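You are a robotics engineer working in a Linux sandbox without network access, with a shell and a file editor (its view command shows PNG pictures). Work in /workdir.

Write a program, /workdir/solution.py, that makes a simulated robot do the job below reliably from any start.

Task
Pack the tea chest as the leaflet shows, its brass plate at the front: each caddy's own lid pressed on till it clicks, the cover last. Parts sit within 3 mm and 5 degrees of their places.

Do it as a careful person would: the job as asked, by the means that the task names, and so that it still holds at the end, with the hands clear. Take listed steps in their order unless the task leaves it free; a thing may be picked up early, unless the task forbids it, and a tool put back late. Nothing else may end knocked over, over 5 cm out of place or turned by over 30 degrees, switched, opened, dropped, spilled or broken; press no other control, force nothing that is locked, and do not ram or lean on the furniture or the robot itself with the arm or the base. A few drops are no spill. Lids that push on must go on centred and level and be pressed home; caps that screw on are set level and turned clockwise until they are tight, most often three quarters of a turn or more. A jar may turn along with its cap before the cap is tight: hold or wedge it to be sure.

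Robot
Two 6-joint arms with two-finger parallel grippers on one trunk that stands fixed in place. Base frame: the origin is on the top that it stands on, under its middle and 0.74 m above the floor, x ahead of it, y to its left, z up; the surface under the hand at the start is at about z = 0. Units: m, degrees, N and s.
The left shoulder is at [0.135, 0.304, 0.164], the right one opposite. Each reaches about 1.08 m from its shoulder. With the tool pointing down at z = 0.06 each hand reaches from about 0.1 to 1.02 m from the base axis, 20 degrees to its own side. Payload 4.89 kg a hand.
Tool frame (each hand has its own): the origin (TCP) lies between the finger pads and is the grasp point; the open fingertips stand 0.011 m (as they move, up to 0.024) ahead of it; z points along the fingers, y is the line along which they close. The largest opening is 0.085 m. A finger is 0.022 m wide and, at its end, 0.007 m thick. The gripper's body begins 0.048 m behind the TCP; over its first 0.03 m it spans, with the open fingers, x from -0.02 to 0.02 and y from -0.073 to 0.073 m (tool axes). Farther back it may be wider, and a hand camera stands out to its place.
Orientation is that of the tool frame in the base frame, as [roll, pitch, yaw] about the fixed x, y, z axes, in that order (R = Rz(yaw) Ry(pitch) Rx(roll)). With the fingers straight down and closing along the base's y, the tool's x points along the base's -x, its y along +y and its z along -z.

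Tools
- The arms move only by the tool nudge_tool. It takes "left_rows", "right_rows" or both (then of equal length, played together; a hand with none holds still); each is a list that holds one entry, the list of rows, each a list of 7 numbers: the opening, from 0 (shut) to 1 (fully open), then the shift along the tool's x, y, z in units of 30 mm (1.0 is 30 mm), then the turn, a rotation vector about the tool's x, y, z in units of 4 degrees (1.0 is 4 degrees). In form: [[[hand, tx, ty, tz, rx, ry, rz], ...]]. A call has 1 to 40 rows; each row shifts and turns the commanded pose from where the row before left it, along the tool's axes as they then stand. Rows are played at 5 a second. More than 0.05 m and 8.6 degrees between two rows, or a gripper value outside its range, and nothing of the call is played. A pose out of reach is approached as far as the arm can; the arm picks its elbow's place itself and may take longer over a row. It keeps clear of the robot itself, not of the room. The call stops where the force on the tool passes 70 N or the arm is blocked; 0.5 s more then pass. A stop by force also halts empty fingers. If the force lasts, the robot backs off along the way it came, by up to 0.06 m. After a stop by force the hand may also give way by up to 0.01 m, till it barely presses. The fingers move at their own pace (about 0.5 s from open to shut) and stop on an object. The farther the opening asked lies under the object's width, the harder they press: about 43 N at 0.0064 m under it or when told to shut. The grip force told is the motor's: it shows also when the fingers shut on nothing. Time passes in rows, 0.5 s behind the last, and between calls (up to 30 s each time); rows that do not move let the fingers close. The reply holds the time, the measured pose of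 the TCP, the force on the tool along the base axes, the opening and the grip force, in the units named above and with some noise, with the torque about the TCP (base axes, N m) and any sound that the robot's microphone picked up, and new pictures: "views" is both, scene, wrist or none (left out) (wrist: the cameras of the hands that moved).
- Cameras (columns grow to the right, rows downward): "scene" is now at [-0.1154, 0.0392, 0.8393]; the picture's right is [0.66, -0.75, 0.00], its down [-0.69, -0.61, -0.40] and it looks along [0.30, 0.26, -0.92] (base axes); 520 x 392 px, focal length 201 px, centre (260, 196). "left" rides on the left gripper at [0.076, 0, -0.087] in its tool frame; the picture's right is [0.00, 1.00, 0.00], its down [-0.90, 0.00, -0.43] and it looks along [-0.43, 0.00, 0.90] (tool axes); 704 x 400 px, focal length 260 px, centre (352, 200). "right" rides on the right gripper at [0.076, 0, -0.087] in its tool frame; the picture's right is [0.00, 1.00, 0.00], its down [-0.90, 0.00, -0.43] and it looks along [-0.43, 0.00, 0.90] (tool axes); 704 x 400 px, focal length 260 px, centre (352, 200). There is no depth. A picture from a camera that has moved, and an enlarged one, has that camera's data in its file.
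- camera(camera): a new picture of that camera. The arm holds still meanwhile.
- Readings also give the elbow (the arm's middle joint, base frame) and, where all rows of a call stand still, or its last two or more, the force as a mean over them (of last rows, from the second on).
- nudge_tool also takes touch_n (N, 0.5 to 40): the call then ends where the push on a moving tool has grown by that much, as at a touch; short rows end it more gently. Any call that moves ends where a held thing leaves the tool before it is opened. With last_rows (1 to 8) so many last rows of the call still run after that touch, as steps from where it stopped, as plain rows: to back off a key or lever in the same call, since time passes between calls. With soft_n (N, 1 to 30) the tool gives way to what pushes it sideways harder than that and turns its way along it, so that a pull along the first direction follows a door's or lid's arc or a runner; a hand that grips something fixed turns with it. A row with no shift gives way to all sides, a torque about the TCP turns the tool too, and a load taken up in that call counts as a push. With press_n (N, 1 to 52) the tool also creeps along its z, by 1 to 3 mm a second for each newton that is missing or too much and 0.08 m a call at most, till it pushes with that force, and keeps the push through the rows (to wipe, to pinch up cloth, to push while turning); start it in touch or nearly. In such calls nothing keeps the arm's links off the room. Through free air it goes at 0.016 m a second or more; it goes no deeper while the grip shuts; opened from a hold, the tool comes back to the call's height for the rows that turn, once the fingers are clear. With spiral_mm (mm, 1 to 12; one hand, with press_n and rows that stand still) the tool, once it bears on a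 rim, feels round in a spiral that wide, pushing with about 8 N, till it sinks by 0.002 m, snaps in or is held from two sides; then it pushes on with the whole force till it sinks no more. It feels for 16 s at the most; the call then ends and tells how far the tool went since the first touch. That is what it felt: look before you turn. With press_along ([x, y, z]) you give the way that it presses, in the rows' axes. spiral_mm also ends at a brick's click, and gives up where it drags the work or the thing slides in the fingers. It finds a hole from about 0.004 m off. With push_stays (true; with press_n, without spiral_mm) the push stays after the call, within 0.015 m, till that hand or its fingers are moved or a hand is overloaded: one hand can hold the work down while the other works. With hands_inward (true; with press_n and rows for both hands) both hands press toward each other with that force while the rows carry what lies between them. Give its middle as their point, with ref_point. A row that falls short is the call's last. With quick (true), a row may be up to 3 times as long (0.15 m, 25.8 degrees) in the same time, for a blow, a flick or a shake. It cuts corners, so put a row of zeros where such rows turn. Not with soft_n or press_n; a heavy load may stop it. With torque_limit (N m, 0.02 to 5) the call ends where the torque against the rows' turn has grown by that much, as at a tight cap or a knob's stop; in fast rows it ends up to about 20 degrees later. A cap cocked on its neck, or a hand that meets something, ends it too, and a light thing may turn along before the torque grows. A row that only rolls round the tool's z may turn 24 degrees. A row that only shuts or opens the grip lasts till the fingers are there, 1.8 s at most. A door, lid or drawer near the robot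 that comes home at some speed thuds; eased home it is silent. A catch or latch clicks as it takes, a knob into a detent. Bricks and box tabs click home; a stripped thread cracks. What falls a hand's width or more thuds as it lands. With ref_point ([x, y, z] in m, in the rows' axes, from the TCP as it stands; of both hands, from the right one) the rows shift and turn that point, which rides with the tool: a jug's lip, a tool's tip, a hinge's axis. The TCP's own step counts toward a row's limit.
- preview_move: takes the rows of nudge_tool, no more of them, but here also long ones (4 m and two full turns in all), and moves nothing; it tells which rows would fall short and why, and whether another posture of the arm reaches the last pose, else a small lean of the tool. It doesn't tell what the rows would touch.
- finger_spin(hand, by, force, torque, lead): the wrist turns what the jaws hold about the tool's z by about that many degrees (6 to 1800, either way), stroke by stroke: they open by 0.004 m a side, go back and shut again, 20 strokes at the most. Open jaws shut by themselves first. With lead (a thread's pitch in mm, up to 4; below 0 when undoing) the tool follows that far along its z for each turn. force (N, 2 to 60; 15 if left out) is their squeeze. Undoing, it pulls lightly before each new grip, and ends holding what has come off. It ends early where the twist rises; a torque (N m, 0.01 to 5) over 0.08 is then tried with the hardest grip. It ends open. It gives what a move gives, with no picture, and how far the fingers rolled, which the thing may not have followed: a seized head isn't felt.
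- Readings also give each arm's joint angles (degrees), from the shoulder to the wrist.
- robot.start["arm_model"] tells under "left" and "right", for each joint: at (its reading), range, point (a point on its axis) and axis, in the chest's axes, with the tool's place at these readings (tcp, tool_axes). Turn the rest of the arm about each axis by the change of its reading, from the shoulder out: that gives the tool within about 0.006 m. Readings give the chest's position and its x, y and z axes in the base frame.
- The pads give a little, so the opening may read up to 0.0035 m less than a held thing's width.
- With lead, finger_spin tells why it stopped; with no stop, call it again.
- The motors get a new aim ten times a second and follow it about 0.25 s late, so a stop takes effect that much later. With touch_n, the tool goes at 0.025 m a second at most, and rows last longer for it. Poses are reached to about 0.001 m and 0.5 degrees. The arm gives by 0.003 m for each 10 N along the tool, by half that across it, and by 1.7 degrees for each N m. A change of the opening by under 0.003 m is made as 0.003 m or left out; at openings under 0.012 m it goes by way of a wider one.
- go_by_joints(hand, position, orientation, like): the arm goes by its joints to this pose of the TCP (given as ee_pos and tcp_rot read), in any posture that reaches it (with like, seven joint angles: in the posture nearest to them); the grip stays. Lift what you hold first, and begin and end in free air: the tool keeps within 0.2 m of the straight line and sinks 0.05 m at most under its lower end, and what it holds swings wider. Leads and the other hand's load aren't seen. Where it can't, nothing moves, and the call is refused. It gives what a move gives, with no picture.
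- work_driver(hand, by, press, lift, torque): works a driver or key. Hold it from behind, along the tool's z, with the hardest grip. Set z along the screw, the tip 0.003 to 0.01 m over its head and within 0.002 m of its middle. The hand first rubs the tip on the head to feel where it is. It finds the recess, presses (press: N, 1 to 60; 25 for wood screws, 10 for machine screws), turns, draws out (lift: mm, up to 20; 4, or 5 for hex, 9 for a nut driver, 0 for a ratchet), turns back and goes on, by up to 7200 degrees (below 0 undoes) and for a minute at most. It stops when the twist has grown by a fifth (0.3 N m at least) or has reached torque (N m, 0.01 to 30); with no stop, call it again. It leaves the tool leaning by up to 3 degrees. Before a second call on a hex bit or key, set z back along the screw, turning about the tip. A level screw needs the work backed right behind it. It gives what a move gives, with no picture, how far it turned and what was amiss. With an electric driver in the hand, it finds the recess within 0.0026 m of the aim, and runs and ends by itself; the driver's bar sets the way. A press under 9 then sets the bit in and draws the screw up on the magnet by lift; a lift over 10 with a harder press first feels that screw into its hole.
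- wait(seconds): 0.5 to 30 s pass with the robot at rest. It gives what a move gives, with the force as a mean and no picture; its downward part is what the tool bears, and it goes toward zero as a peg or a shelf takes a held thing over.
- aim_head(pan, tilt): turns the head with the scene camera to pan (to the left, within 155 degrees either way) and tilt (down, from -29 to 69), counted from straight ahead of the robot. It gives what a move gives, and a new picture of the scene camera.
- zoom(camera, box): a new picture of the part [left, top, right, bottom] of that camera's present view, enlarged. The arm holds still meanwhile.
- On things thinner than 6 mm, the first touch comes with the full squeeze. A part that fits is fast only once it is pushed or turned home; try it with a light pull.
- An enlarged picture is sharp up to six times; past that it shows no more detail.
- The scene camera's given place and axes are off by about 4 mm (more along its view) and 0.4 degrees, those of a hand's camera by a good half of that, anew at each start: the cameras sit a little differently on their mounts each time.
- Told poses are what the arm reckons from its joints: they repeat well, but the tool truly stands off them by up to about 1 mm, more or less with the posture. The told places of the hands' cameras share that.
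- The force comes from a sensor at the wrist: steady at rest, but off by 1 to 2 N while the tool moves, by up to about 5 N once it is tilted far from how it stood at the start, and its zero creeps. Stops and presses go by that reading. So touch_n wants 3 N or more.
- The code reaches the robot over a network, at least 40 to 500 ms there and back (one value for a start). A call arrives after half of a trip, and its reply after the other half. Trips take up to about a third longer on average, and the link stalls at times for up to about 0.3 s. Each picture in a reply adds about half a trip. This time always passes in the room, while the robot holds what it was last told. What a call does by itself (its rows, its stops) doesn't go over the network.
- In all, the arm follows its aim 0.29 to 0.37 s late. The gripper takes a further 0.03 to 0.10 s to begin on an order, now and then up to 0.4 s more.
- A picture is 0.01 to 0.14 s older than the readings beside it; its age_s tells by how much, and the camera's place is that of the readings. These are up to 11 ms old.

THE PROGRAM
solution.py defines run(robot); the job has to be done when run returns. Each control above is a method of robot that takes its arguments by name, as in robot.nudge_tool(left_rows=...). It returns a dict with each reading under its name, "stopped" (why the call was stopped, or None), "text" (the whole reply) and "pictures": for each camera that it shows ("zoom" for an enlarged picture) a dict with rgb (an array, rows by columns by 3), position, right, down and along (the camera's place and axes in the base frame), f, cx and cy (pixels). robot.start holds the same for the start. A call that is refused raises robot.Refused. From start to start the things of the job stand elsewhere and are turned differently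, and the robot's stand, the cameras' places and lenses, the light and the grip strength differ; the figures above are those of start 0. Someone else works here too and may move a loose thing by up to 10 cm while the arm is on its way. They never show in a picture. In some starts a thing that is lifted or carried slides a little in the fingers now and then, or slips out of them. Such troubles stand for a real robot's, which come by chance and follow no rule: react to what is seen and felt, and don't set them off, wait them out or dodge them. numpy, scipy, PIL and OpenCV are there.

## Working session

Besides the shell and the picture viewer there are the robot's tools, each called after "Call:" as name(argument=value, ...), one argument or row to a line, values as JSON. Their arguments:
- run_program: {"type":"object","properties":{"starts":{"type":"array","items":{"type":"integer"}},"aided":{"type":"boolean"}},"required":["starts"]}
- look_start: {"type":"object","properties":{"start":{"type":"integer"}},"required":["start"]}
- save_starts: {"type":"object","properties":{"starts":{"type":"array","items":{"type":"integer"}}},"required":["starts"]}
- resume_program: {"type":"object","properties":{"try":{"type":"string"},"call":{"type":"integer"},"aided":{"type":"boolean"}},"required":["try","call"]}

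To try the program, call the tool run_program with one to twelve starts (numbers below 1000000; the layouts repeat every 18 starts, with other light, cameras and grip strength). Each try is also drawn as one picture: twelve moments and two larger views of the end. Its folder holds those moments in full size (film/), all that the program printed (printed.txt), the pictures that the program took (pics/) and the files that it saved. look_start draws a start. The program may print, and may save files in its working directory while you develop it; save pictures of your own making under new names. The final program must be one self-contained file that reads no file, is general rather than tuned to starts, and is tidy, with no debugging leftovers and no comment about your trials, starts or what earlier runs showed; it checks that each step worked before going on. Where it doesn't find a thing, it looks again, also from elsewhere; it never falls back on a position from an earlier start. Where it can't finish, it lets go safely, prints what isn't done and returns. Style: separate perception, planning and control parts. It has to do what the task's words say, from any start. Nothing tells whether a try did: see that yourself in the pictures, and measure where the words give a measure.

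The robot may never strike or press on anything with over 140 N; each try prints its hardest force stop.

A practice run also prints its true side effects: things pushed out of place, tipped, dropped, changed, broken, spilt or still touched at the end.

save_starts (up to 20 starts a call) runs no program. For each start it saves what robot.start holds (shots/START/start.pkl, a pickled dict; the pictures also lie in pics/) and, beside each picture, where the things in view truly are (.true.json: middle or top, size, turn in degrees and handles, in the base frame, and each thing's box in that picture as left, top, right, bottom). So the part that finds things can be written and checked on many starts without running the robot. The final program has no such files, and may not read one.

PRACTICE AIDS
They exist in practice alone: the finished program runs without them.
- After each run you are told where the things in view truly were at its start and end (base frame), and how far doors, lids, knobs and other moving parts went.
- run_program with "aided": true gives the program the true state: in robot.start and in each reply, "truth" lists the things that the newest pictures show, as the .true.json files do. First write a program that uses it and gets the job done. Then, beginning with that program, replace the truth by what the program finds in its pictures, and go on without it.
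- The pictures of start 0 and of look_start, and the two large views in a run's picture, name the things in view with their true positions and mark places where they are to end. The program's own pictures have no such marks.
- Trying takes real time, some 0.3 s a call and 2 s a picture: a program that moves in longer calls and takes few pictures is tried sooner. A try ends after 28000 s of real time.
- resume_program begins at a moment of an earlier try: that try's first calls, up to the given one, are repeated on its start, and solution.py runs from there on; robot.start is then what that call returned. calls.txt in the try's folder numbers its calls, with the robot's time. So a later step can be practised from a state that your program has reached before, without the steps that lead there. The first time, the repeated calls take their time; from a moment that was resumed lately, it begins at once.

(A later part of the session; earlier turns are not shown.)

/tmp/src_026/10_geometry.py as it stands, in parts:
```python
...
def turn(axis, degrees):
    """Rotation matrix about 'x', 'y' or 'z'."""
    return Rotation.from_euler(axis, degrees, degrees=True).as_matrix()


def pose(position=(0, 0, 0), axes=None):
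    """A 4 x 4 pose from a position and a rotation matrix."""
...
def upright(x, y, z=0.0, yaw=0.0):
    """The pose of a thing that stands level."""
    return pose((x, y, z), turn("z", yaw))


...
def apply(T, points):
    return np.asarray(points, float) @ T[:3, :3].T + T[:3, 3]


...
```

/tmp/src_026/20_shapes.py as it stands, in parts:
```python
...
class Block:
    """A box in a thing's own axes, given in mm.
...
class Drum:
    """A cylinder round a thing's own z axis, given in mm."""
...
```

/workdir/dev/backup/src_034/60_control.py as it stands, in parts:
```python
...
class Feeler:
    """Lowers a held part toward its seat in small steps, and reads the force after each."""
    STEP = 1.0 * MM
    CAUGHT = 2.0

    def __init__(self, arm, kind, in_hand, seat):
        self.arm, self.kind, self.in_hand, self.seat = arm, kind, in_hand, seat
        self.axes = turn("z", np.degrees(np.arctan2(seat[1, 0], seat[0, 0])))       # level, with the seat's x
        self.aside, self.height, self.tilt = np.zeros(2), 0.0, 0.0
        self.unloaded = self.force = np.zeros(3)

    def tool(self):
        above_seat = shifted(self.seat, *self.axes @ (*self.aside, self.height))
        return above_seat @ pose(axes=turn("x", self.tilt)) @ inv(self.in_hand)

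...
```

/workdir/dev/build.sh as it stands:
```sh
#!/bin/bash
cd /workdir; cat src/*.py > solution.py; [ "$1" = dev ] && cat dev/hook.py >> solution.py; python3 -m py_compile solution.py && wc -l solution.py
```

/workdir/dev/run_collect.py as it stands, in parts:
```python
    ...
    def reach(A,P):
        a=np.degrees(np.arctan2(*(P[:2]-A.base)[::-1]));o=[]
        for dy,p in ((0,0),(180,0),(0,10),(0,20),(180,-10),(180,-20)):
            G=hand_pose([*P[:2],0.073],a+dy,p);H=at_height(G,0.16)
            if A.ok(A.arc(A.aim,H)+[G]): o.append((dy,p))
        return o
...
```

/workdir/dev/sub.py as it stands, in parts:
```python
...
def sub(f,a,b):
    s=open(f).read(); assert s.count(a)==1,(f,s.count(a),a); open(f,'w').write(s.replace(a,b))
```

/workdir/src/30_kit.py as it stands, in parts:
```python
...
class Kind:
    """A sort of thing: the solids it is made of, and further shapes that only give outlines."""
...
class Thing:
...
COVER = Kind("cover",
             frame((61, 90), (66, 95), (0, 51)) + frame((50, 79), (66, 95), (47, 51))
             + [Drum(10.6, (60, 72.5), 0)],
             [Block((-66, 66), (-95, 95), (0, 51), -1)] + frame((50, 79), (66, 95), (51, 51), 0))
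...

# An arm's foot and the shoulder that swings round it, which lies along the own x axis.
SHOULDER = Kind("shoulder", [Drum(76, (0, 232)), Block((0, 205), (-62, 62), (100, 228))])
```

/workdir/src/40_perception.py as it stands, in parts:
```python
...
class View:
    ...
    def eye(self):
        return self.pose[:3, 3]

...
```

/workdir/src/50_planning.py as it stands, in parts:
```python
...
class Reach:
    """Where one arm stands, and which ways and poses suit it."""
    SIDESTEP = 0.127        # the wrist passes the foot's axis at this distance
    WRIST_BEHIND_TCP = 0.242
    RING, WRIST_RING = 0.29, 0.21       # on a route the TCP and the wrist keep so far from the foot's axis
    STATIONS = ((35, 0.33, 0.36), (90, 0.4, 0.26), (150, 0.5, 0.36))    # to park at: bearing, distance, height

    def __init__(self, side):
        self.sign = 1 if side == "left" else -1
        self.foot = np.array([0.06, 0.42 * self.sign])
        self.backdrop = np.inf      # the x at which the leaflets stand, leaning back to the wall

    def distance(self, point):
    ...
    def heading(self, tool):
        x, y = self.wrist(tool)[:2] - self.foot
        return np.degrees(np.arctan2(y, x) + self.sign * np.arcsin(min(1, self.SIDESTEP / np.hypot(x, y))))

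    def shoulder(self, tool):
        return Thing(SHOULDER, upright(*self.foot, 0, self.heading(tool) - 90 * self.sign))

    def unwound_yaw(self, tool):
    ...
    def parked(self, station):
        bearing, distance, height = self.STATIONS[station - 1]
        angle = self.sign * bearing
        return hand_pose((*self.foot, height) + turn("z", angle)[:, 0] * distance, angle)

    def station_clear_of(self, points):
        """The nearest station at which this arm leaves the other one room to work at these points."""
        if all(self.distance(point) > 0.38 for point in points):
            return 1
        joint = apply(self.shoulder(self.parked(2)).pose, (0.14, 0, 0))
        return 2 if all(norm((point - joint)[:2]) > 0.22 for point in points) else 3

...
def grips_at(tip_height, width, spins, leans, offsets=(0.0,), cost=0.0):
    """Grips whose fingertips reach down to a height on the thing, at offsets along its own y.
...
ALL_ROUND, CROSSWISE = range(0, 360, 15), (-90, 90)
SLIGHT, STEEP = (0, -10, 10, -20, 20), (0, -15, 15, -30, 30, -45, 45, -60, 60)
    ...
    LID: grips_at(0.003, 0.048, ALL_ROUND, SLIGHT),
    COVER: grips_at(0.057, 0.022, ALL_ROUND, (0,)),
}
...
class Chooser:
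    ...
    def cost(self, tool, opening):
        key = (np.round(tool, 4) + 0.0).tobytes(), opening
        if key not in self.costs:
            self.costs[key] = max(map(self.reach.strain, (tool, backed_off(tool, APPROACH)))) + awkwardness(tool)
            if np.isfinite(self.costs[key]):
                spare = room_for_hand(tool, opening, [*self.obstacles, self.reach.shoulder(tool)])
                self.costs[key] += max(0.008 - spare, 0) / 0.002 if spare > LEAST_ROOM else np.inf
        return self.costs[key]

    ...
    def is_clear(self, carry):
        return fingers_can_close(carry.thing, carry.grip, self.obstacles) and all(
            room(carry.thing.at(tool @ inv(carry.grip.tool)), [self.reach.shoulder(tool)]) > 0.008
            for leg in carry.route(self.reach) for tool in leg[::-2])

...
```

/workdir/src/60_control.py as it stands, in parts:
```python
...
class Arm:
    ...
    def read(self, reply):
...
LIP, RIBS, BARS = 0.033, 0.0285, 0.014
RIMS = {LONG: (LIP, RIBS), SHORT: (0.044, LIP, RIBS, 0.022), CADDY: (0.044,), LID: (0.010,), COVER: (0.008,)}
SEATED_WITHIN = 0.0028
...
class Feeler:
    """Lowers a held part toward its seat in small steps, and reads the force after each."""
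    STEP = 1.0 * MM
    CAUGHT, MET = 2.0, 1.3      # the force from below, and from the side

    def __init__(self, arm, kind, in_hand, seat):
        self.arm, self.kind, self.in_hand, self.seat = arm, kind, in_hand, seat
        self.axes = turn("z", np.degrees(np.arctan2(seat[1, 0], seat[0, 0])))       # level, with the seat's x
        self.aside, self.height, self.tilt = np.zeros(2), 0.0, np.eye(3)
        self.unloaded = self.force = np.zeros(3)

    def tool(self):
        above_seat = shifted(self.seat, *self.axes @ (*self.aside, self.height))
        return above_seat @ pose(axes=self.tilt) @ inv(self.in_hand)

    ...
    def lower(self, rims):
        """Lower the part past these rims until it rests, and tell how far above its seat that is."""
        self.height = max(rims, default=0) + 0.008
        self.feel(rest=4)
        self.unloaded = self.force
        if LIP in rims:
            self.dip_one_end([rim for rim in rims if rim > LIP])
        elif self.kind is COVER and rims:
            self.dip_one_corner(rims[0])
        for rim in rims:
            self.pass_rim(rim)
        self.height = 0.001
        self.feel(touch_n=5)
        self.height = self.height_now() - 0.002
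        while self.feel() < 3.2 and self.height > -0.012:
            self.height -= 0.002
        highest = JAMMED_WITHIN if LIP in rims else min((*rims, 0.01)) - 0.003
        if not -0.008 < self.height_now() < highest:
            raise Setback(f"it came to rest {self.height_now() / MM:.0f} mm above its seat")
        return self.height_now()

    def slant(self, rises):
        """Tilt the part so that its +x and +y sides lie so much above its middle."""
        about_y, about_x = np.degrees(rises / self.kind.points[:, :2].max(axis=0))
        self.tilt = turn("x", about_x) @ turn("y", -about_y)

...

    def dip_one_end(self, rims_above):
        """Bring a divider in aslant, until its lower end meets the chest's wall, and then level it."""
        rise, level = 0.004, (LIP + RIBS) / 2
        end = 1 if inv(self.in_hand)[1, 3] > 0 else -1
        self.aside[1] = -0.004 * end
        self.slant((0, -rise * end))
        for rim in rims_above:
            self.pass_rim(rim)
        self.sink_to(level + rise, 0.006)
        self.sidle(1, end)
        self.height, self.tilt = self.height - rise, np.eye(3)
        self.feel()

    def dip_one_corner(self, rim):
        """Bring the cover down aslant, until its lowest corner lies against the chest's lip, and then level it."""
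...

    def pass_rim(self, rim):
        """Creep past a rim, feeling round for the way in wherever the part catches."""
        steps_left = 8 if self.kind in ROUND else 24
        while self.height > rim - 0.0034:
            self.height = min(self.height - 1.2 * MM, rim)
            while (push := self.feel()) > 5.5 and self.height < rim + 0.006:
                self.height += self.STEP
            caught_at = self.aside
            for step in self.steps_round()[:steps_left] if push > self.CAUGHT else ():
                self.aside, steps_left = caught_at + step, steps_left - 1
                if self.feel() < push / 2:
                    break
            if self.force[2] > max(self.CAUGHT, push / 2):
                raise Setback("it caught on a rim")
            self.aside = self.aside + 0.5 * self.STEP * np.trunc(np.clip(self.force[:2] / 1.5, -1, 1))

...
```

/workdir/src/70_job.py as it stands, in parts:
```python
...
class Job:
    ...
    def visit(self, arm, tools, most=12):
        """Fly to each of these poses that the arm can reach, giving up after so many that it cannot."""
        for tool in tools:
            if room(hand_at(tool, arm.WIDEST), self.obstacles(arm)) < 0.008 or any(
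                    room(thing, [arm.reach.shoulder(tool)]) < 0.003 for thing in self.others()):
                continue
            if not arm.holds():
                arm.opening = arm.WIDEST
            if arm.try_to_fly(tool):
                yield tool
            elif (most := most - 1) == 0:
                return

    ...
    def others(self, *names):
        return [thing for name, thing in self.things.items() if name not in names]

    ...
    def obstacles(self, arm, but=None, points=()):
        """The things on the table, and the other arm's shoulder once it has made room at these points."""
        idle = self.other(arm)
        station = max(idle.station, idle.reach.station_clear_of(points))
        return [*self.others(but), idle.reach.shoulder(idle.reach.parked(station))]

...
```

```bash
cd /workdir; cp dev/backup/src_034/60_control.py /tmp/old60.py; cat > dev/e13.py <<'EOF'
from sub import *
s=open(C).read(); o=open('/tmp/old60.py').read()
a=s.index("    def slant("); b=s.index("    def pass_rim")
s=s[:a]+o[o.index("    def dip_one_end"):o.index("    def pass_rim")]+s[b:]
open(C,'w').write(s)
sub(C, "    CAUGHT, MET = 2.0, 1.3      # the force from below, and from the side\n", "    CAUGHT = 2.0\n")
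sub(C, "np.zeros(2), 0.0, np.eye(3)", "np.zeros(2), 0.0, 0.0")
sub(C, 'pose(axes=self.tilt)', 'pose(axes=turn("x", self.tilt))')
sub(C, '''        elif self.kind is COVER and rims:
            self.dip_one_corner(rims[0])
''', '')
sub(C, "JAMMED_WITHIN if LIP in rims else min((*rims, 0.01)) - 0.003", "JAMMED_WITHIN if LIP in rims else SEATED_WITHIN if rims == RIMS[COVER] else 0.007")
sub(K, '''# An arm's foot and the shoulder that swings round it, which lies along the own x axis.
SHOULDER = Kind("shoulder", [Drum(76, (0, 232)), Block((0, 205), (-62, 62), (100, 228))])
''', '''FOOT = Kind("arm's foot", [Drum(76, (0, 235))])
SHOULDER = Kind("shoulder", [Drum(75, (0, 210))])       # lies level, and swings round the foot
''')
sub(L, "SIDESTEP = 0.127 ", "SIDESTEP = 0.134 ")
sub(L, '''    def shoulder(self, tool):
        return Thing(SHOULDER, upright(*self.foot, 0, self.heading(tool) - 90 * self.sign))
''', '''    def body(self, tool):
        """The arm's foot and its shoulder, with the tool at a pose."""
        swung = upright(*self.foot, self.SHOULDER_HEIGHT, self.heading(tool))
        return [Thing(FOOT, upright(*self.foot)), Thing(SHOULDER, swung @ pose(axes=turn("x", 90 * self.sign)))]
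''')
sub(L, "    WRIST_BEHIND_TCP = 0.242\n", "    SHOULDER_HEIGHT, WRIST_BEHIND_TCP = 0.164, 0.242\n")
sub(L, "apply(self.shoulder(self.parked(2)).pose, (0.14, 0, 0))", "apply(self.body(self.parked(2))[1].pose, (0, 0, 0.14))")
sub(L, "[*self.obstacles, self.reach.shoulder(tool)]", "self.obstacles + self.reach.body(tool)")
sub(L, "[self.reach.shoulder(tool)]) > 0.008", "self.reach.body(tool)) > 0.008")
sub(L, "COVER: grips_at(0.057, 0.022, ALL_ROUND, (0,)),", "COVER: grips_at(0.057, 0.022, ALL_ROUND, SLIGHT[:3]),")
sub(J, "[arm.reach.shoulder(tool)]) < 0.003", "arm.reach.body(tool)) < 0.003")
sub(J, "return [*self.others(but), idle.reach.shoulder(idle.reach.parked(station))]", "return self.others(but) + idle.reach.body(idle.reach.parked(station))")
EOF
cd dev && python3 e13.py; cd ..; dev/build.sh dev; grep -n "shoulder" src/*.py | cut -c1-160; cat dev/t_cover.py | cut -c1-250
```

```text
2610 solution.py
src/30_kit.py:137:SHOULDER = Kind("shoulder", [Drum(75, (0, 210))])       # lies level, and swings round the foot
src/50_planning.py:60:        """The arm's foot and its shoulder, with the tool at a pose."""
src/70_job.py:48:        Once the cover is on the arms don't change over: a shoulder could sweep against its knob.
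src/70_job.py:110:        """The things on the table, and the other arm's shoulder once it has made room at these points."""
exec(open('/workdir/dev/t_plan.py').read().split("if __name__")[0])
from collections import Counter
def where(W,t):
    r=apply(inv(W['rack'].pose),t.middle); c=apply(inv(W['chest'].pose),t.middle)
    return 'rack' if abs(r[0])<.075 and abs(r[1])<.08 else 'chest' if abs(c[0])<.075 and abs(c[1])<.11 else 'else'
def case(seed,n):
    name,p,W,packed,st=pickle.load(open(f'/workdir/dev/keep/falls_{seed}.pkl','rb'))[n]; W={k:Thing(KINDS[a],b) for k,(a,b) in W.items()}
    W[name]=W[name].at(p)
    if tilt_of(p)<8 and abs(p[2,1])<.02: W[name]=W[name].at(upright(*W[name].middle[:2],p[2,3],yaw_of(p)))
    return name,W,packed,st
if __name__=='__main__':
  seed=int(sys.argv[1]); S=Counter()
  for n in eval(sys.argv[2]):
    name,W,packed,st=case(seed,n); t=W[name]; t0=time.time(); j=mk(W,packed)
    o=solve(j,name)
    if name[0]=='f' and o[-1]=='SEAT' and not j.things['second short divider'].stands: o+=solve(j,'second short divider')
    txt=' | '.join(o); k='STUCK0' if 'drags 0' in txt else 'nudge' if 'STUCK' in txt else 'way' if 'cover>' in txt or 'caddy>' in txt or 'lid>' in txt else 'R' if 'w4R' in txt else 'relay' if txt.count(':w')>1 else 'direct'
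    S[where(W,t),k]+=1
    if k in('STUCK0','nudge','way') or len(sys.argv)>3: print(seed,n,'st',st,name[:8],where(W,t),f"t{tilt_of(t.pose):.0f} e{np.degrees(np.arcsin(t.pose[2,1])):.0f}",np.round(apply(inv(W['chest' if where(W,t)=='chest' else 'rack'].pose),t.middle)*1000
  print(sorted(S.items()))
```

```bash
cd /workdir; ls; ls dev | tr '\n' ' '; wc -l src/*.py; cat dev/build.sh; cat dev/t_plan.py | cut -c1-200
```

```text
__pycache__
dev
mos.py
pics
runs
shots
solution.py
src
start0
backup base0.py build.sh caddies.pkl cal.pkl col.pkl collect.py core.py core0.py data.py drops.py e1.py e10.py e11.py e12.py e13.py e2.py e3.py e4.py e5.py e6.py e7.py e8.py e9.py fall.py found.pkl hook.py hook_collect.py hook_cover.py hook_cover2.py hook_drop.py hook_insert.py ik.py keep lg.sh meas_chest.py mk.sh mkdrop.sh p5.pkl probes.py run_collect.py run_hand.py run_lid.py run_phys.py runloc.sh runs.py show.py sub.py t.py t7.py t_any.py t_bare.py t_box.py t_cal.py t_cal2.py t_col.py t_cov2.py t_cover.py t_dims.py t_feat.py t_find.py t_held2.py t_lab0.py t_loc.py t_loc2.py t_loc3.py t_neg.py t_paint.py t_plan.py t_plan2.py t_plate2.py t_push.py t_refit.py t_replay.py t_slide.py t_swing.py t_tint.py t_wood.py t_x.py tr.py     21 src/00_header.py
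    72 src/10_geometry.py
   105 src/20_shapes.py
   137 src/30_kit.py
   223 src/40_perception.py
   271 src/45_finding.py
   237 src/46_fallen.py
   502 src/50_planning.py
   284 src/60_control.py
   672 src/70_job.py
  2524 total
#!/bin/bash
cd /workdir; cat src/*.py > solution.py; [ "$1" = dev ] && cat dev/hook.py >> solution.py; python3 -m py_compile solution.py && wc -l solution.py
import sys,glob,time,pickle
for f in sorted(glob.glob('/workdir/src/*.py')): exec(compile(open(f).read(),f,'exec'))
np.set_printoptions(precision=2,suppress=True,linewidth=170)
KINDS={k.name:k for k in (CHEST,PLATE,RACK,FULL_RACK,LONG,SHORT,CADDY,LID,COVER)}
class R:
    Refused=KeyError
    start={f'{s}_{k}':v for s,y in (('left',.3),('right',-.3)) for k,v in dict(ee_pos=[.5,y,.3],tcp_rot=[180,0,180],finger_gap=.085,wrist_force=[0,0,0],wrist_torque=[0,0,0],**{'joint angles':[0]*7}).i
class V:
    def frames(s,p): return np.ones(1,bool)
Arm.can_follow=lambda s,l:True
Job.calibrate=lambda s,a:None
def _take(s,arm,*p): s.other(arm).station=max(s.other(arm).station,s.other(arm).reach.station_clear_of(p)); arm.station=0; s.arm=arm
Job.take=_take; Job.examine=lambda s,n:s.labels_read.add(n); Job.survey=lambda s,*a:[V()]
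def is_bare(*a): return True
def mk(W,packed):
    j=Job(R()); j.things=dict(W); j.note('chest',j.things['chest']); j.packed=set(packed); return j
def lean(T): return f"{np.degrees(np.arcsin(np.clip(T[2,0],-1,1))):.0f}/{np.degrees(np.arcsin(np.clip(T[2,1],-1,1))):.0f}y{yaw_of(T):.0f}"
def solve(j,name,most=7):
    part=next(p for p in LEAFLET if p.name==name); out=[]
    for _ in range(most):
        if j.things[name].stands: j.labels_read.add(name)
        m=next(filter(None,j.options(part)),None)
        if not m: out.append('STUCK drags %d'%sum(len(list(j.chooser(a,name,[j.things[name].middle]).nudges(j.things[name],(.015,.03,.045)))) for a in j.arms_for(j.things[name].middle))); break
        txt=''
        while True:
            txt+=f"{m.arm.side[0]}:w{m.carry.grip.width*1000:.0f}{'g'*m.carry.grip.grounded}{'R%.0f'%tilt_of(m.carry.grip.righting) if m.carry.grip.rights else ''} {lean(m.carry.pick)}>{lean(m.carry.d
            if not m.onward: break
            m=m.onward
        g=j.pose_of(m.base)@m.seat; j.note(m.name,j.things[m.name].at(g))
        if m.base not in (None,'rack'): out.append('SEAT'); j.packed.add(name); break
        out.append(f"{'' if m.name==name else m.name+'>'}{m.base or 'tab'} "+txt)
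    return out
if __name__=='__main__':
    RES={**pickle.load(open('keep/r1.pkl','rb')),**pickle.load(open('keep/r2.pkl','rb'))}
    for n in eval(sys.argv[1]):
        if n not in RES: continue
        name,p,W,packed=RES[n]; W={k:Thing(KINDS[a],b) for k,(a,b) in W.items()}
        part=next(q for q in LEAFLET if q.name==name); W[name]=Thing(part.kind,p)
        if part.kind is LID: c=name.replace('lid','caddy'); W[c]=Thing(CADDY,W['chest'].pose@at_height(part.seat,FLOOR)); packed={*packed,c}
        t0=time.time(); print(n,name[:8],f"t{tilt_of(p):.0f} z{W[name].middle[2]*1000:.0f}",' | '.join(solve(j:=mk(W,packed),name)+(solve(j,'second short divider') if name[0]=='f' and 'second short di
```

```bash
cd /workdir; cat src/50_planning.py
```

```text
# ---------------------------------------------------------------- planning: what the leaflet shows

@dataclass(frozen=True, eq=False)
class Part:
    """One step of the leaflet: a thing and its seat in the chest's axes."""
    name: str
    kind: Kind
    seat: np.ndarray


FLOOR = 0.008
CELLS = {"green": (0.029, 0.058), "red": (0.029, 0.0), "yellow": (0.029, -0.058),
         "blue": (-0.029, 0.058), "white": (-0.029, 0.0), "black": (-0.029, -0.058)}
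LEAFLET = [
    Part("long divider", LONG, upright(0, 0, FLOOR)),
    Part("first short divider", SHORT, upright(0, 0.029, FLOOR, 90)),
    Part("second short divider", SHORT, upright(0, -0.029, FLOOR, 90)),
    *[Part(f"{colour} caddy", CADDY, upright(*cell, FLOOR)) for colour, cell in CELLS.items()],
    *[Part(f"{colour} lid", LID, upright(*cell, FLOOR + 0.05)) for colour, cell in CELLS.items()],
    Part("cover", COVER, upright(0, 0, 0.034)),
]


def same_looking_turns(kind):
    """The turns about its own z after which a thing looks as before."""
    return {CADDY: (0,), LID: range(0, 360, 45)}.get(kind, (0, 180))


# ---------------------------------------------------------------- planning: reach and routes

HAND_CAMERA = pose((0.076, 0, -0.087), turn("y", -25.3) @ turn("z", 90))      # in the tool's axes
LEAFLETS_BEHIND_CHEST = 0.21


class Reach:
    """Where one arm stands, and which ways and poses suit it."""
    SIDESTEP = 0.134        # the wrist passes the foot's axis at this distance
    SHOULDER_HEIGHT, WRIST_BEHIND_TCP = 0.164, 0.242
    RING, WRIST_RING = 0.29, 0.21       # on a route the TCP and the wrist keep so far from the foot's axis
    STATIONS = ((35, 0.33, 0.36), (90, 0.4, 0.26), (150, 0.5, 0.36))    # to park at: bearing, distance, height

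    def __init__(self, side):
        self.sign = 1 if side == "left" else -1
        self.foot = np.array([0.06, 0.42 * self.sign])
        self.backdrop = np.inf      # the x at which the leaflets stand, leaning back to the wall

    def distance(self, point):
        return norm(point[:2] - self.foot)

    def wrist(self, tool):
        return tool[:3, 3] - self.WRIST_BEHIND_TCP * tool[:3, 2]

    def heading(self, tool):
        x, y = self.wrist(tool)[:2] - self.foot
        return np.degrees(np.arctan2(y, x) + self.sign * np.arcsin(min(1, self.SIDESTEP / np.hypot(x, y))))

    def body(self, tool):
        """The arm's foot and its shoulder, with the tool at a pose."""
        swung = upright(*self.foot, self.SHOULDER_HEIGHT, self.heading(tool))
        return [Thing(FOOT, upright(*self.foot)), Thing(SHOULDER, swung @ pose(axes=turn("x", 90 * self.sign)))]

    def unwound_yaw(self, tool):
        """The hand's yaw, counted so that the wrist passes no stop between two such values."""
        return self.heading(tool) + wrap(yaw_of(tool) - self.heading(tool))

    def strain(self, tool):
        """How awkward a pose is: 0 if it is easy, infinite if it is plainly out of reach."""
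        stretch = self.distance(self.wrist(tool))
        wrist_turn = abs(self.unwound_yaw(tool) - self.heading(tool))
        if not 0.195 < stretch < 0.93 or wrist_turn > 168 or not self.keeps_off_the_room(tool):
            return np.inf
        return 30 * max(0.26 - stretch, stretch - 0.84, 0) + max(wrist_turn - 140, 0) / 30

    def keeps_off_the_room(self, tool):
        """Whether the wrist's joints stay above what may stand on the table, and clear of the backdrop."""
        wrist, heading = self.wrist(tool), np.radians(self.heading(tool))
        outward = unit(np.cross(tool[:3, 2], (-np.sin(heading), np.cos(heading), 0)))
        camera = apply(tool, HAND_CAMERA[:3, 3])
        return wrist[2] - 0.1 * max(outward[2], 0) > 0.13 and all(
            x + girth < self.backdrop + min(0.7 * z, 0.21) for (x, _, z), girth in ((wrist, 0.07), (camera, 0.03)))

    def parked(self, station):
        bearing, distance, height = self.STATIONS[station - 1]
        angle = self.sign * bearing
        return hand_pose((*self.foot, height) + turn("z", angle)[:, 0] * distance, angle)

    def station_clear_of(self, points):
        """The nearest station at which this arm leaves the other one room to work at these points."""
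        if all(self.distance(point) > 0.38 for point in points):
            return 1
        joint = apply(self.body(self.parked(2))[1].pose, (0, 0, 0.14))
        return 2 if all(norm((point - joint)[:2]) > 0.22 for point in points) else 3

    def route(self, start, goal, height):
        """Legs of poses from start to goal, at that height or above and round the arm's own foot."""
        up, down = [at_height(end, max(end[2, 3], height)) for end in (start, goal)]
        out, back = [pose(self.off_foot(end[:3, 3], self.RING), end[:3, :3]) for end in (up, down)]
        between = [shifted(tool, *self.off_foot(self.wrist(tool), self.WRIST_RING) - self.wrist(tool))
                   for tool in (out, *self.sweep(out, back))]
        sweep = [tool for before, after in zip(between, between[1:]) for tool in line(before, after)]
        return [line(start, up), line(up, between[0]), sweep, line(between[-1], down), line(down, goal)]

    def off_foot(self, points, least):
        spokes = points[..., :2] - self.foot
        lengths = np.maximum(norm(spokes, axis=-1, keepdims=True), least)
        return np.concatenate([self.foot + unit(spokes) * lengths, points[..., 2:]], axis=-1)

    def sweep(self, start, goal):
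        track = self.off_foot(np.linspace(start[:3, 3], goal[:3, 3], 400), self.RING)
        run = np.r_[0, np.cumsum(norm(np.diff(track, axis=0), axis=1) + 1e-9)]
        first, last = self.unwound_yaw(start), self.unwound_yaw(goal)
        lean = turn("z", -first) @ start[:3, :3]
        change = rotation_vector(lean.T @ turn("z", -last) @ goal[:3, :3])
        return [pose([np.interp(share * run[-1], run, column) for column in track.T],
                     turn("z", first + share * (last - first)) @ lean
                     @ Rotation.from_rotvec(share * change).as_matrix())
                for share in shares(run[-1], abs(last - first) + np.degrees(norm(change)))]


def shares(length, degrees):
    """How much of a move is done after each of its rows."""
    count = int(np.ceil(max(length / 0.044, degrees / 8) - 1e-4))
    return np.arange(1, count + 1) / max(count, 1)


def line(start, goal):
    shift, change = goal[:3, 3] - start[:3, 3], rotation_vector(start[:3, :3].T @ goal[:3, :3])
    return [pose(start[:3, 3] + share * shift, start[:3, :3] @ Rotation.from_rotvec(share * change).as_matrix())
            for share in shares(norm(shift), np.degrees(norm(change)))]


def awkwardness(tool):
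    """A hand is best held upright with its camera toward the robot, away from unknown things."""
    return tilt_of(tool @ pose(axes=FINGERS_DOWN)) / 12 + (wrap(yaw_of(tool)) / 100) ** 2


# ---------------------------------------------------------------- planning: where to look from

FOCAL_LENGTH = 260
TRAVEL_HEIGHT = 0.15
SURVEY_SPOTS = [(0.2, 0.2), (0.34, 0.2), (0.2, -0.2), (0.34, -0.2), (0.2, 0.62), (0.34, 0.62),
                (0.34, 0.42), (0.28, 0.0), (0.34, -0.45), (0.42, 0.2), (0.42, -0.2), (0.34, 0.85)]
MAIN_SPOTS = 6
CLOSE, WIDE = (0, -0.01, 0.24), (0, -0.045, 0.34)       # where the point looked at lies, in the camera's axes


def viewpoints(reach, point, yaw, framing):
    """Tool poses from which the hand's camera sees a point, those nearest to this yaw first."""
    def cost(tool):
        return reach.strain(tool) + awkwardness(upright(0, 0, 0, -yaw) @ tool)

    tools = [hand_pose(point, yaw + aside, lean) @ pose(-apply(HAND_CAMERA, framing))
             for aside in range(-180, 180, 30) for lean in (0, -15, 15)]
    return sorted((tool for tool in tools if np.isfinite(cost(tool)) and tool[2, 3] > 0.125), key=cost)


def search_stations(lost, chest):
    """Guesses at a lost thing and the sides to look from: where it was last, and then ever farther off."""
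    spots = [upright(x, chest.place[1] + y) for x in (0.15, 0.41) for y in np.arange(-0.66, 0.5, 0.22)]
    spots = [(lost.at(spot), 0) for spot in sorted(spots, key=lambda spot: apart(spot, lost.pose))]
    return iter([(lost, 0), *spots[:2], (lost, 90), *spots[2:], (lost, -90)])


# ---------------------------------------------------------------- planning: grips

@dataclass(frozen=True, eq=False)
class Grip:
    """The tool's pose in a thing's axes, the width that the fingers close on, and their opening before."""
    tool: np.ndarray
    width: float
    opening: float
    cost: float
    grounded: bool = False      # the fingertips have to go down to what the thing lies on
    righting: np.ndarray = field(default_factory=pose)      # how the closing fingers move the thing

    @property
    def release_opening(self):
        return self.width + 0.007

    @property
    def rights(self):
        return np.trace(self.righting) < 3.99

    @property
    def is_plain(self):
        return not (self.grounded or self.rights) and self.opening > self.width + 0.01

    @property
    def way(self):
        """The direction from which the fingers come."""
        return self.tool[:3, 2]

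    def pick(self, thing):
        return thing.pose @ self.righting @ self.tool

    def fingertips(self, thing):
        return apply(self.pick(thing), [(0, side * self.opening / 2, fingertip_reach(self.opening)) for side in (-1, 1)])

    def suits(self, thing):
        """Whether it comes from above. One that rights a thing is only for what leans on a long edge."""
        if not self.rights:
            return points_down(self.pick(thing))
        face, edge = np.abs(thing.pose[2, :2])
        return edge < 0.25 and points_down(self.pick(thing), min(face - 0.25, 0.5))


def points_down(tool, most_slope=0.77):
    """Whether the fingers point downward, and close along a line that is level enough."""
    return tool[2, 2] < -0.45 and abs(tool[2, 1]) < most_slope


def grips_at(tip_height, width, spins, leans, offsets=(0.0,), cost=0.0):
    """Grips whose fingertips reach down to a height on the thing, at offsets along its own y.

    Fingers that lean far take hold with their lower corners.
    """
    def tool(spin, lean, offset):
        corner = 0.008 * (abs(lean) > 25)
        height = tip_height + (0.011 - corner) * np.sin(np.radians(abs(lean)))
        return hand_pose((0, offset, height), spin, lean) @ pose((corner * np.sign(lean), 0, -fingertip_reach(width)))

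    return [Grip(tool(spin, lean, offset), width, width + spare, cost + 15 * abs(offset) + (spare < 0.01))
            for spin, lean, offset, spare in product(spins, leans, offsets, (0.016, 0.005))]


def as_it_lies(kind, attitudes, grips):
    """These grips from above, on a thing in each of these attitudes."""
    return [replace(grip, tool=inv(lying) @ grip.tool, righting=inv(lying) @ grip.righting @ lying)
            for lying in (stood(kind, axes) for axes in attitudes) for grip in grips]


ALL_ROUND, CROSSWISE = range(0, 360, 15), (-90, 90)
SLIGHT, STEEP = (0, -10, 10, -20, 20), (0, -15, 15, -30, 30, -45, 45, -60, 60)
EITHER_WAY_UP, ON_SIDE = [np.eye(3), turn("x", 180)], [turn("y", 90), turn("y", -90)]

# For a thing that stands and goes to its seat.
GRIPS = {
    LONG: grips_at(0.017, 0.004, CROSSWISE, SLIGHT, (0, -0.048, 0.048)),
    SHORT: [grip for tip, cost in ((0.017, 0), (0.03, 4), (0.036, 6))
            for grip in grips_at(tip, 0.004, CROSSWISE, SLIGHT, (-0.022, 0.022, -0.034, 0.034), cost)],
    CADDY: (grips_at(0.0455, 0.048, ALL_ROUND, SLIGHT) + grips_at(0.0522, 0.043, ALL_ROUND, SLIGHT, cost=1)
            + grips_at(0.028, 0.048, ALL_ROUND, STEEP[:-2], cost=1)),
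    LID: grips_at(0.003, 0.048, ALL_ROUND, SLIGHT),
    COVER: grips_at(0.057, 0.022, ALL_ROUND, SLIGHT[:3]),
}


@lru_cache
def spare_grips(kind):
    """For a thing that has to be stood up, or taken out of a corner."""
    if kind is COVER:
        return grips_at(0.057, 0.022, ALL_ROUND, STEEP[:5])
    if kind in ROUND:
        tips = (0.003,) if kind is LID else (0.018, 0.032, 0.0455)
        lying = [turn("x", 90) @ turn("z", spin) for spin in ALL_ROUND if kind is CADDY]
        return (as_it_lies(kind, EITHER_WAY_UP, [grip for tip in tips for grip in grips_at(tip, 0.048, ALL_ROUND, STEEP)])
                + as_it_lies(kind, lying, grips_at(0.013, 0.048, CROSSWISE, (0,), (0.01,))))
    end = kind.points[:, 1].max() - 0.008
    offsets = (-0.012, 0.012, -0.042, 0.042, -end, end)
    by_faces = [grip for tip, cost in ((0.017, 0), (0.03, 1.5)) for grip in grips_at(tip, 0.004, CROSSWISE, STEEP, offsets, cost)]
    by_faces += [replace(grip, opening=0.088 * np.sin(np.radians(angle)) + 0.011, righting=pose(axes=turn("y", way * angle)))
                 for angle, tip in ((25, 0.028), (40, 0.021)) for way in (-1, 1)
                 for grip in grips_at(tip, 0.004, CROSSWISE, STEEP[:5], offsets, angle / 6)[::2]]
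    by_edges = grips_at(-0.008, 0.044, CROSSWISE, STEEP, offsets, 1)
    by_edges += [replace(grip, grounded=True) for grip in grips_at(0.0015, 0.044, CROSSWISE, STEEP, offsets, 2)]
    by_edges = [replace(grip, cost=grip.cost + 3 * edge_on(apply(grip.tool, HAND_CAMERA[:3, 3]), Thing(kind, pose())))
                for grip in as_it_lies(kind, ON_SIDE, by_edges)]
    return as_it_lies(kind, EITHER_WAY_UP, by_faces) + by_edges


def centred_between_fingers(in_hand, grip):
    """A thing's pose in the tool's axes once the closing fingers have lined it up."""
    lined_up = inv(grip.tool)
    lined_up[[0, 2], 3] = in_hand[[0, 2], 3]
    return lined_up


def levelled(tool, opening):
    """The pose rolled round its lower fingertip until both tips are at one height."""
    upward = np.sign(tool[2, 1]) * tool[:3, 1]
    tip = pose(apply(tool, (0, 0, fingertip_reach(opening))) - upward * opening / 2)
    roll, _ = Rotation.align_vectors([upward * (1, 1, 0)], [upward])
    return tip @ pose(axes=roll.as_matrix()) @ inv(tip) @ tool


def backed_off(tool, distance):
    return tool @ pose((0, 0, -distance))


# ---------------------------------------------------------------- planning: carries

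CARRY_CLEARANCE = 0.085     # of a carried thing's foot above the table
LEAST_ROOM = 0.001
APPROACH = 0.045            # the fingers come to a thing, and leave it, along their length by so much


@dataclass(frozen=True, eq=False)
class Carry:
    """A way to move a thing from where it is to a goal pose."""
    thing: Thing
    grip: Grip
    goal: np.ndarray

    @property
    def pick(self):
        return self.grip.pick(self.thing)

    @property
    def drop(self):
        return self.goal @ self.grip.tool

    @cached_property
    def height(self):
        """The height of the TCP on the way."""
        load = apply(inv(self.grip.tool), self.thing.kind.points)
        hang = max(-(load @ tool[2, :3]).min() for tool in (self.pick, self.drop))
        return max(CARRY_CLEARANCE + hang, self.pick[2, 3] + 0.03)

    def route(self, reach):
        return reach.route(self.pick, self.drop, self.height)


def room_for_hand(tool, opening, obstacles):
    hand = hand_at(tool, opening)
    return room(hand, obstacles) if hand.points[:, 2].min() > 0 else 0


def fingers_can_close(thing, grip, obstacles):
    """Whether the open fingers fit round a thing, and meet nothing else as they shut."""
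    pick = grip.pick(thing)
    return room(hand_at(pick, grip.opening), [thing]) > 0 and all(
        room(hand_at(pick, gap), obstacles) > LEAST_ROOM for gap in np.arange(grip.width, grip.opening, 0.015))


def can_be_gripped(thing, obstacles):
    return any(room_for_hand(grip.pick(thing), grip.opening, obstacles) > LEAST_ROOM and fingers_can_close(thing, grip, obstacles)
               for grip in GRIPS[thing.kind] + spare_grips(thing.kind) if grip.suits(thing))


def cheapest_first(costs):
    return sorted((option for option in costs if np.isfinite(costs[option])), key=costs.get)


class Chooser:
    """Weighs the ways in which one arm can move a thing without touching the obstacles.

    Picks that bring the fingertips near to a shunned pair of points, where one has failed, come last.
    """

    def __init__(self, reach, obstacles, shunned):
        self.reach, self.obstacles, self.shunned = reach, obstacles, shunned
        self.costs = {}

    def cost(self, tool, opening):
        key = (np.round(tool, 4) + 0.0).tobytes(), opening
        if key not in self.costs:
            self.costs[key] = max(map(self.reach.strain, (tool, backed_off(tool, APPROACH)))) + awkwardness(tool)
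            if np.isfinite(self.costs[key]):
                spare = room_for_hand(tool, opening, self.obstacles + self.reach.body(tool))
                self.costs[key] += max(0.008 - spare, 0) / 0.002 if spare > LEAST_ROOM else np.inf
        return self.costs[key]

    def pick_cost(self, thing, grip):
        if not grip.suits(thing):
            return np.inf
        pick = grip.pick(thing)
        tips = grip.fingertips(thing)
        failures = sum(np.exp(-(norm(tips - pair) / 0.03) ** 2) for before in self.shunned for pair in (before, before[::-1]))
        return grip.cost + self.cost(pick, grip.opening) + 4 * abs(pick[2, 1]) + 3.5 * failures

    def drop_cost(self, grip, goal):
        drop = goal @ grip.tool
        return self.cost(drop, grip.release_opening) if points_down(drop, most_slope=0.05) else np.inf

    def is_clear(self, carry):
        return fingers_can_close(carry.thing, carry.grip, self.obstacles) and all(
            room(carry.thing.at(tool @ inv(carry.grip.tool)), self.reach.body(tool)) > 0.008
            for leg in carry.route(self.reach) for tool in leg[::-2])

    def carries(self, thing, goals, grips):
        """The ways to take a thing to one of the goals, the best first."""
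        picks = {grip: self.pick_cost(thing, grip) for grip in grips}
        return filter(self.is_clear, cheapest_first(
            {Carry(thing, grip, goal): picks[grip] + self.drop_cost(grip, goal)
             for grip in cheapest_first(picks) for goal in goals}))

    def endings(self, goals, grips):
        """The grips by which a thing can be set down, each with its best goal; the best first."""
        best = {grip: min(goals, key=lambda goal: self.drop_cost(grip, goal)) for grip in grips}
        costs = {grip: grip.cost + self.drop_cost(grip, goal) for grip, goal in best.items()}
        return {grip: best[grip] for grip in cheapest_first(costs)}

    def nudges(self, divider, distances):
        """Ways for the shut fingertips to push a divider to where it can be gripped: the first and last tool pose."""
        heading = wrap(np.degrees(np.arctan2(divider.pose[1, 1], divider.pose[0, 1])) - 135, 180) + 135
        for distance, yaw in product(distances, heading + np.array([0, 180, 90, -90])):
            way = turn("z", yaw)[:, 0]
            track = [divider.at(shifted(divider.pose, *way * step)) for step in np.arange(distance, 0, -0.003)]
            if all(room(there, self.obstacles) > -0.0015 for there in track) and can_be_gripped(track[0], self.obstacles):
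                rear = divider.points[divider.points @ way < (divider.points @ way).min() + 0.003]
                spot = np.r_[rear.mean(axis=0)[:2] - 0.016 * way[:2], max(rear[:, 2].mean() - 0.005, 0.0015)]
                pushes = ([shifted(tool, *way * step) for step in np.linspace(0, distance + 0.006, 4)]
                          for tool in pressing_poses(self.reach, spot, yaw) if room(hand_at(tool, 0), [divider]) > 0.002)
                yield from islice(((push[0], push[-1]) for push in pushes
                                   if all(np.isfinite(self.cost(tool, 0)) for tool in push)), 2)


MEETING_POINT = np.array([0.32, 0.0, 0.21])


def meeting_pose(giver, taker, kind, giving, taking):
    """A pose in free air at which a thing can pass from one grip to another, or None. The hands lean apart."""
    if not -0.8 < giving.way @ taking.way < 0.72 or any(
            room(hand_at(backed_off(mover.tool, back), mover.opening), [hand_at(holder.tool, holder.width)]) < 0.006
            for mover, holder in ((taking, giving), (giving, taking)) for back in (0, 0.02)):
        return None
    leaning, _ = Rotation.align_vectors([(0, 0, -1), (0, -giver.sign, 0)], [giving.way + taking.way, giving.way - taking.way])
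    poses = {yaw: upright(*MEETING_POINT, yaw) @ pose(axes=leaning.as_matrix()) @ pose(-kind.middle) for yaw in (0, -30, 30)}
    strains = {yaw: giver.strain(there @ giving.tool) + taker.strain(there @ taking.tool) for yaw, there in poses.items()}
    return next((poses[yaw] for yaw in cheapest_first(strains)), None)


def relays(first, second, thing, goals, grips):
    """The chains of carries, by two arms in turn, that take a thing to one of the goals; the best first."""
    def chain(grips_in_turn, goal):
        choosers, carries, held = (first, second, first), [], thing
        for giver, taker, giving, taking in zip(choosers, choosers[1:], grips_in_turn, grips_in_turn[1:]):
            meeting = meeting_pose(giver.reach, taker.reach, thing.kind, giving, taking)
            if meeting is None:
                return None
            carries.append(Carry(held, giving, meeting))
            held = thing.at(meeting)
        return [*carries, Carry(held, grips_in_turn[-1], goal)] if first.is_clear(carries[0]) else None

    def chains(giving, taking, goal, with_middle):
        def askew(middle):
            return middle.cost + 3 * (abs(middle.way @ giving.way) + abs(middle.way @ taking.way))

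        sequences = [[giving, grip, taking] for grip in sorted(plain, key=askew)] if with_middle else [[giving, taking]]
        return islice(filter(None, (chain(sequence, goal) for sequence in sequences)), 1)

    plain = [grip for grip in grips if grip.is_plain]
    picks = cheapest_first({grip: first.pick_cost(thing, grip) for grip in grips})
    picks = list(islice((grip for grip in picks if fingers_can_close(thing, grip, first.obstacles)), 12))
    for last in (second, first) if picks else ():
        endings = last.endings(goals, plain)
        for giving in picks:
            yield from islice((found for ending in endings.items() for found in chains(giving, *ending, last is first)), 3)


def pressing_poses(reach, point, yaw):
    """Tool poses with the lowest edge of the shut fingertips on a point, those nearest to this yaw first."""
    def cost(tool):
        return reach.strain(tool) + awkwardness(upright(0, 0, 0, -yaw) @ tool)

    tools = [hand_pose(point, yaw + aside, lean) @ pose((0.011 * np.sign(lean), 0, -fingertip_reach(0)))
             for aside in range(-180, 180, 30) for lean in SLIGHT]
    return sorted((tool for tool in tools if np.isfinite(cost(tool))), key=cost)


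# ---------------------------------------------------------------- planning: stops on the way to the seat

def seats_in_rack(divider, rack, others):
    """The seats in the rack's axes at which a divider can stand in a free slot, other than the one it is in."""
    def is_free(there):
        return room(there, others) > 0.004 and not (divider.stands and apart(there.pose, divider.pose) < 0.02)

    seats = [upright(x, 0, 0.004, yaw) for x in RACK_SLOTS for yaw in (0, 180)]
    return [seat for seat in seats if is_free(divider.at(rack.pose @ seat))]


def seats_on_table(thing):
    """The poses round the origin in which a thing may be stood on the table."""
    yaws = (0, 180) if thing.kind is COVER else (0, -30, 30) if thing.kind is CADDY and thing.stands else ALL_ROUND
    return [upright(0, 0, 0, yaw) for yaw in yaws]


def box_round(points, margin=0.0):
    """A kind that is a plain box round these points, down to the table."""
    low, high = points.min(axis=0) - margin, points.max(axis=0) + margin
    return Kind("box", [Block(*zip(low * (1, 1, 0) / MM, high / MM))])


def working_space(thing):
    """The room that a hand may need round a thing."""
    return Thing(box_round(thing.points, 0.02 if thing.stands else 0.07), pose())


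def free_patches(thing, seats, chest, reaches, obstacles):
    """Patches of table for a thing at these seats, clear of the obstacles and in good reach; the best first."""
    def cost(place):
        distances = [reach.distance(place[:3, 3]) for reach in reaches]
        return sum(5 * max(0.3 - d, d - 0.8, 0) for d in distances) + apart(place, thing.pose)

    box = box_round(np.vstack([thing.at(seat).points for seat in seats]), 0.008 if thing.kind is COVER else 0.025)
    xs = np.arange(0.16, chest.place[0] + LEAFLETS_BEHIND_CHEST - 0.015 - box.points[:, 0].max(), 0.01)
    ys = chest.place[1] + np.arange(-0.5, 0.39 + box.points[:, 1].max(), 0.02)
    places = sorted((upright(x, y) for x in xs for y in ys), key=cost)
    return (patch for patch in (Thing(box, place) for place in places)
            if room(patch, obstacles) > 0.005 and all(room(obstacle, [patch]) > 0.005 for obstacle in obstacles))
```

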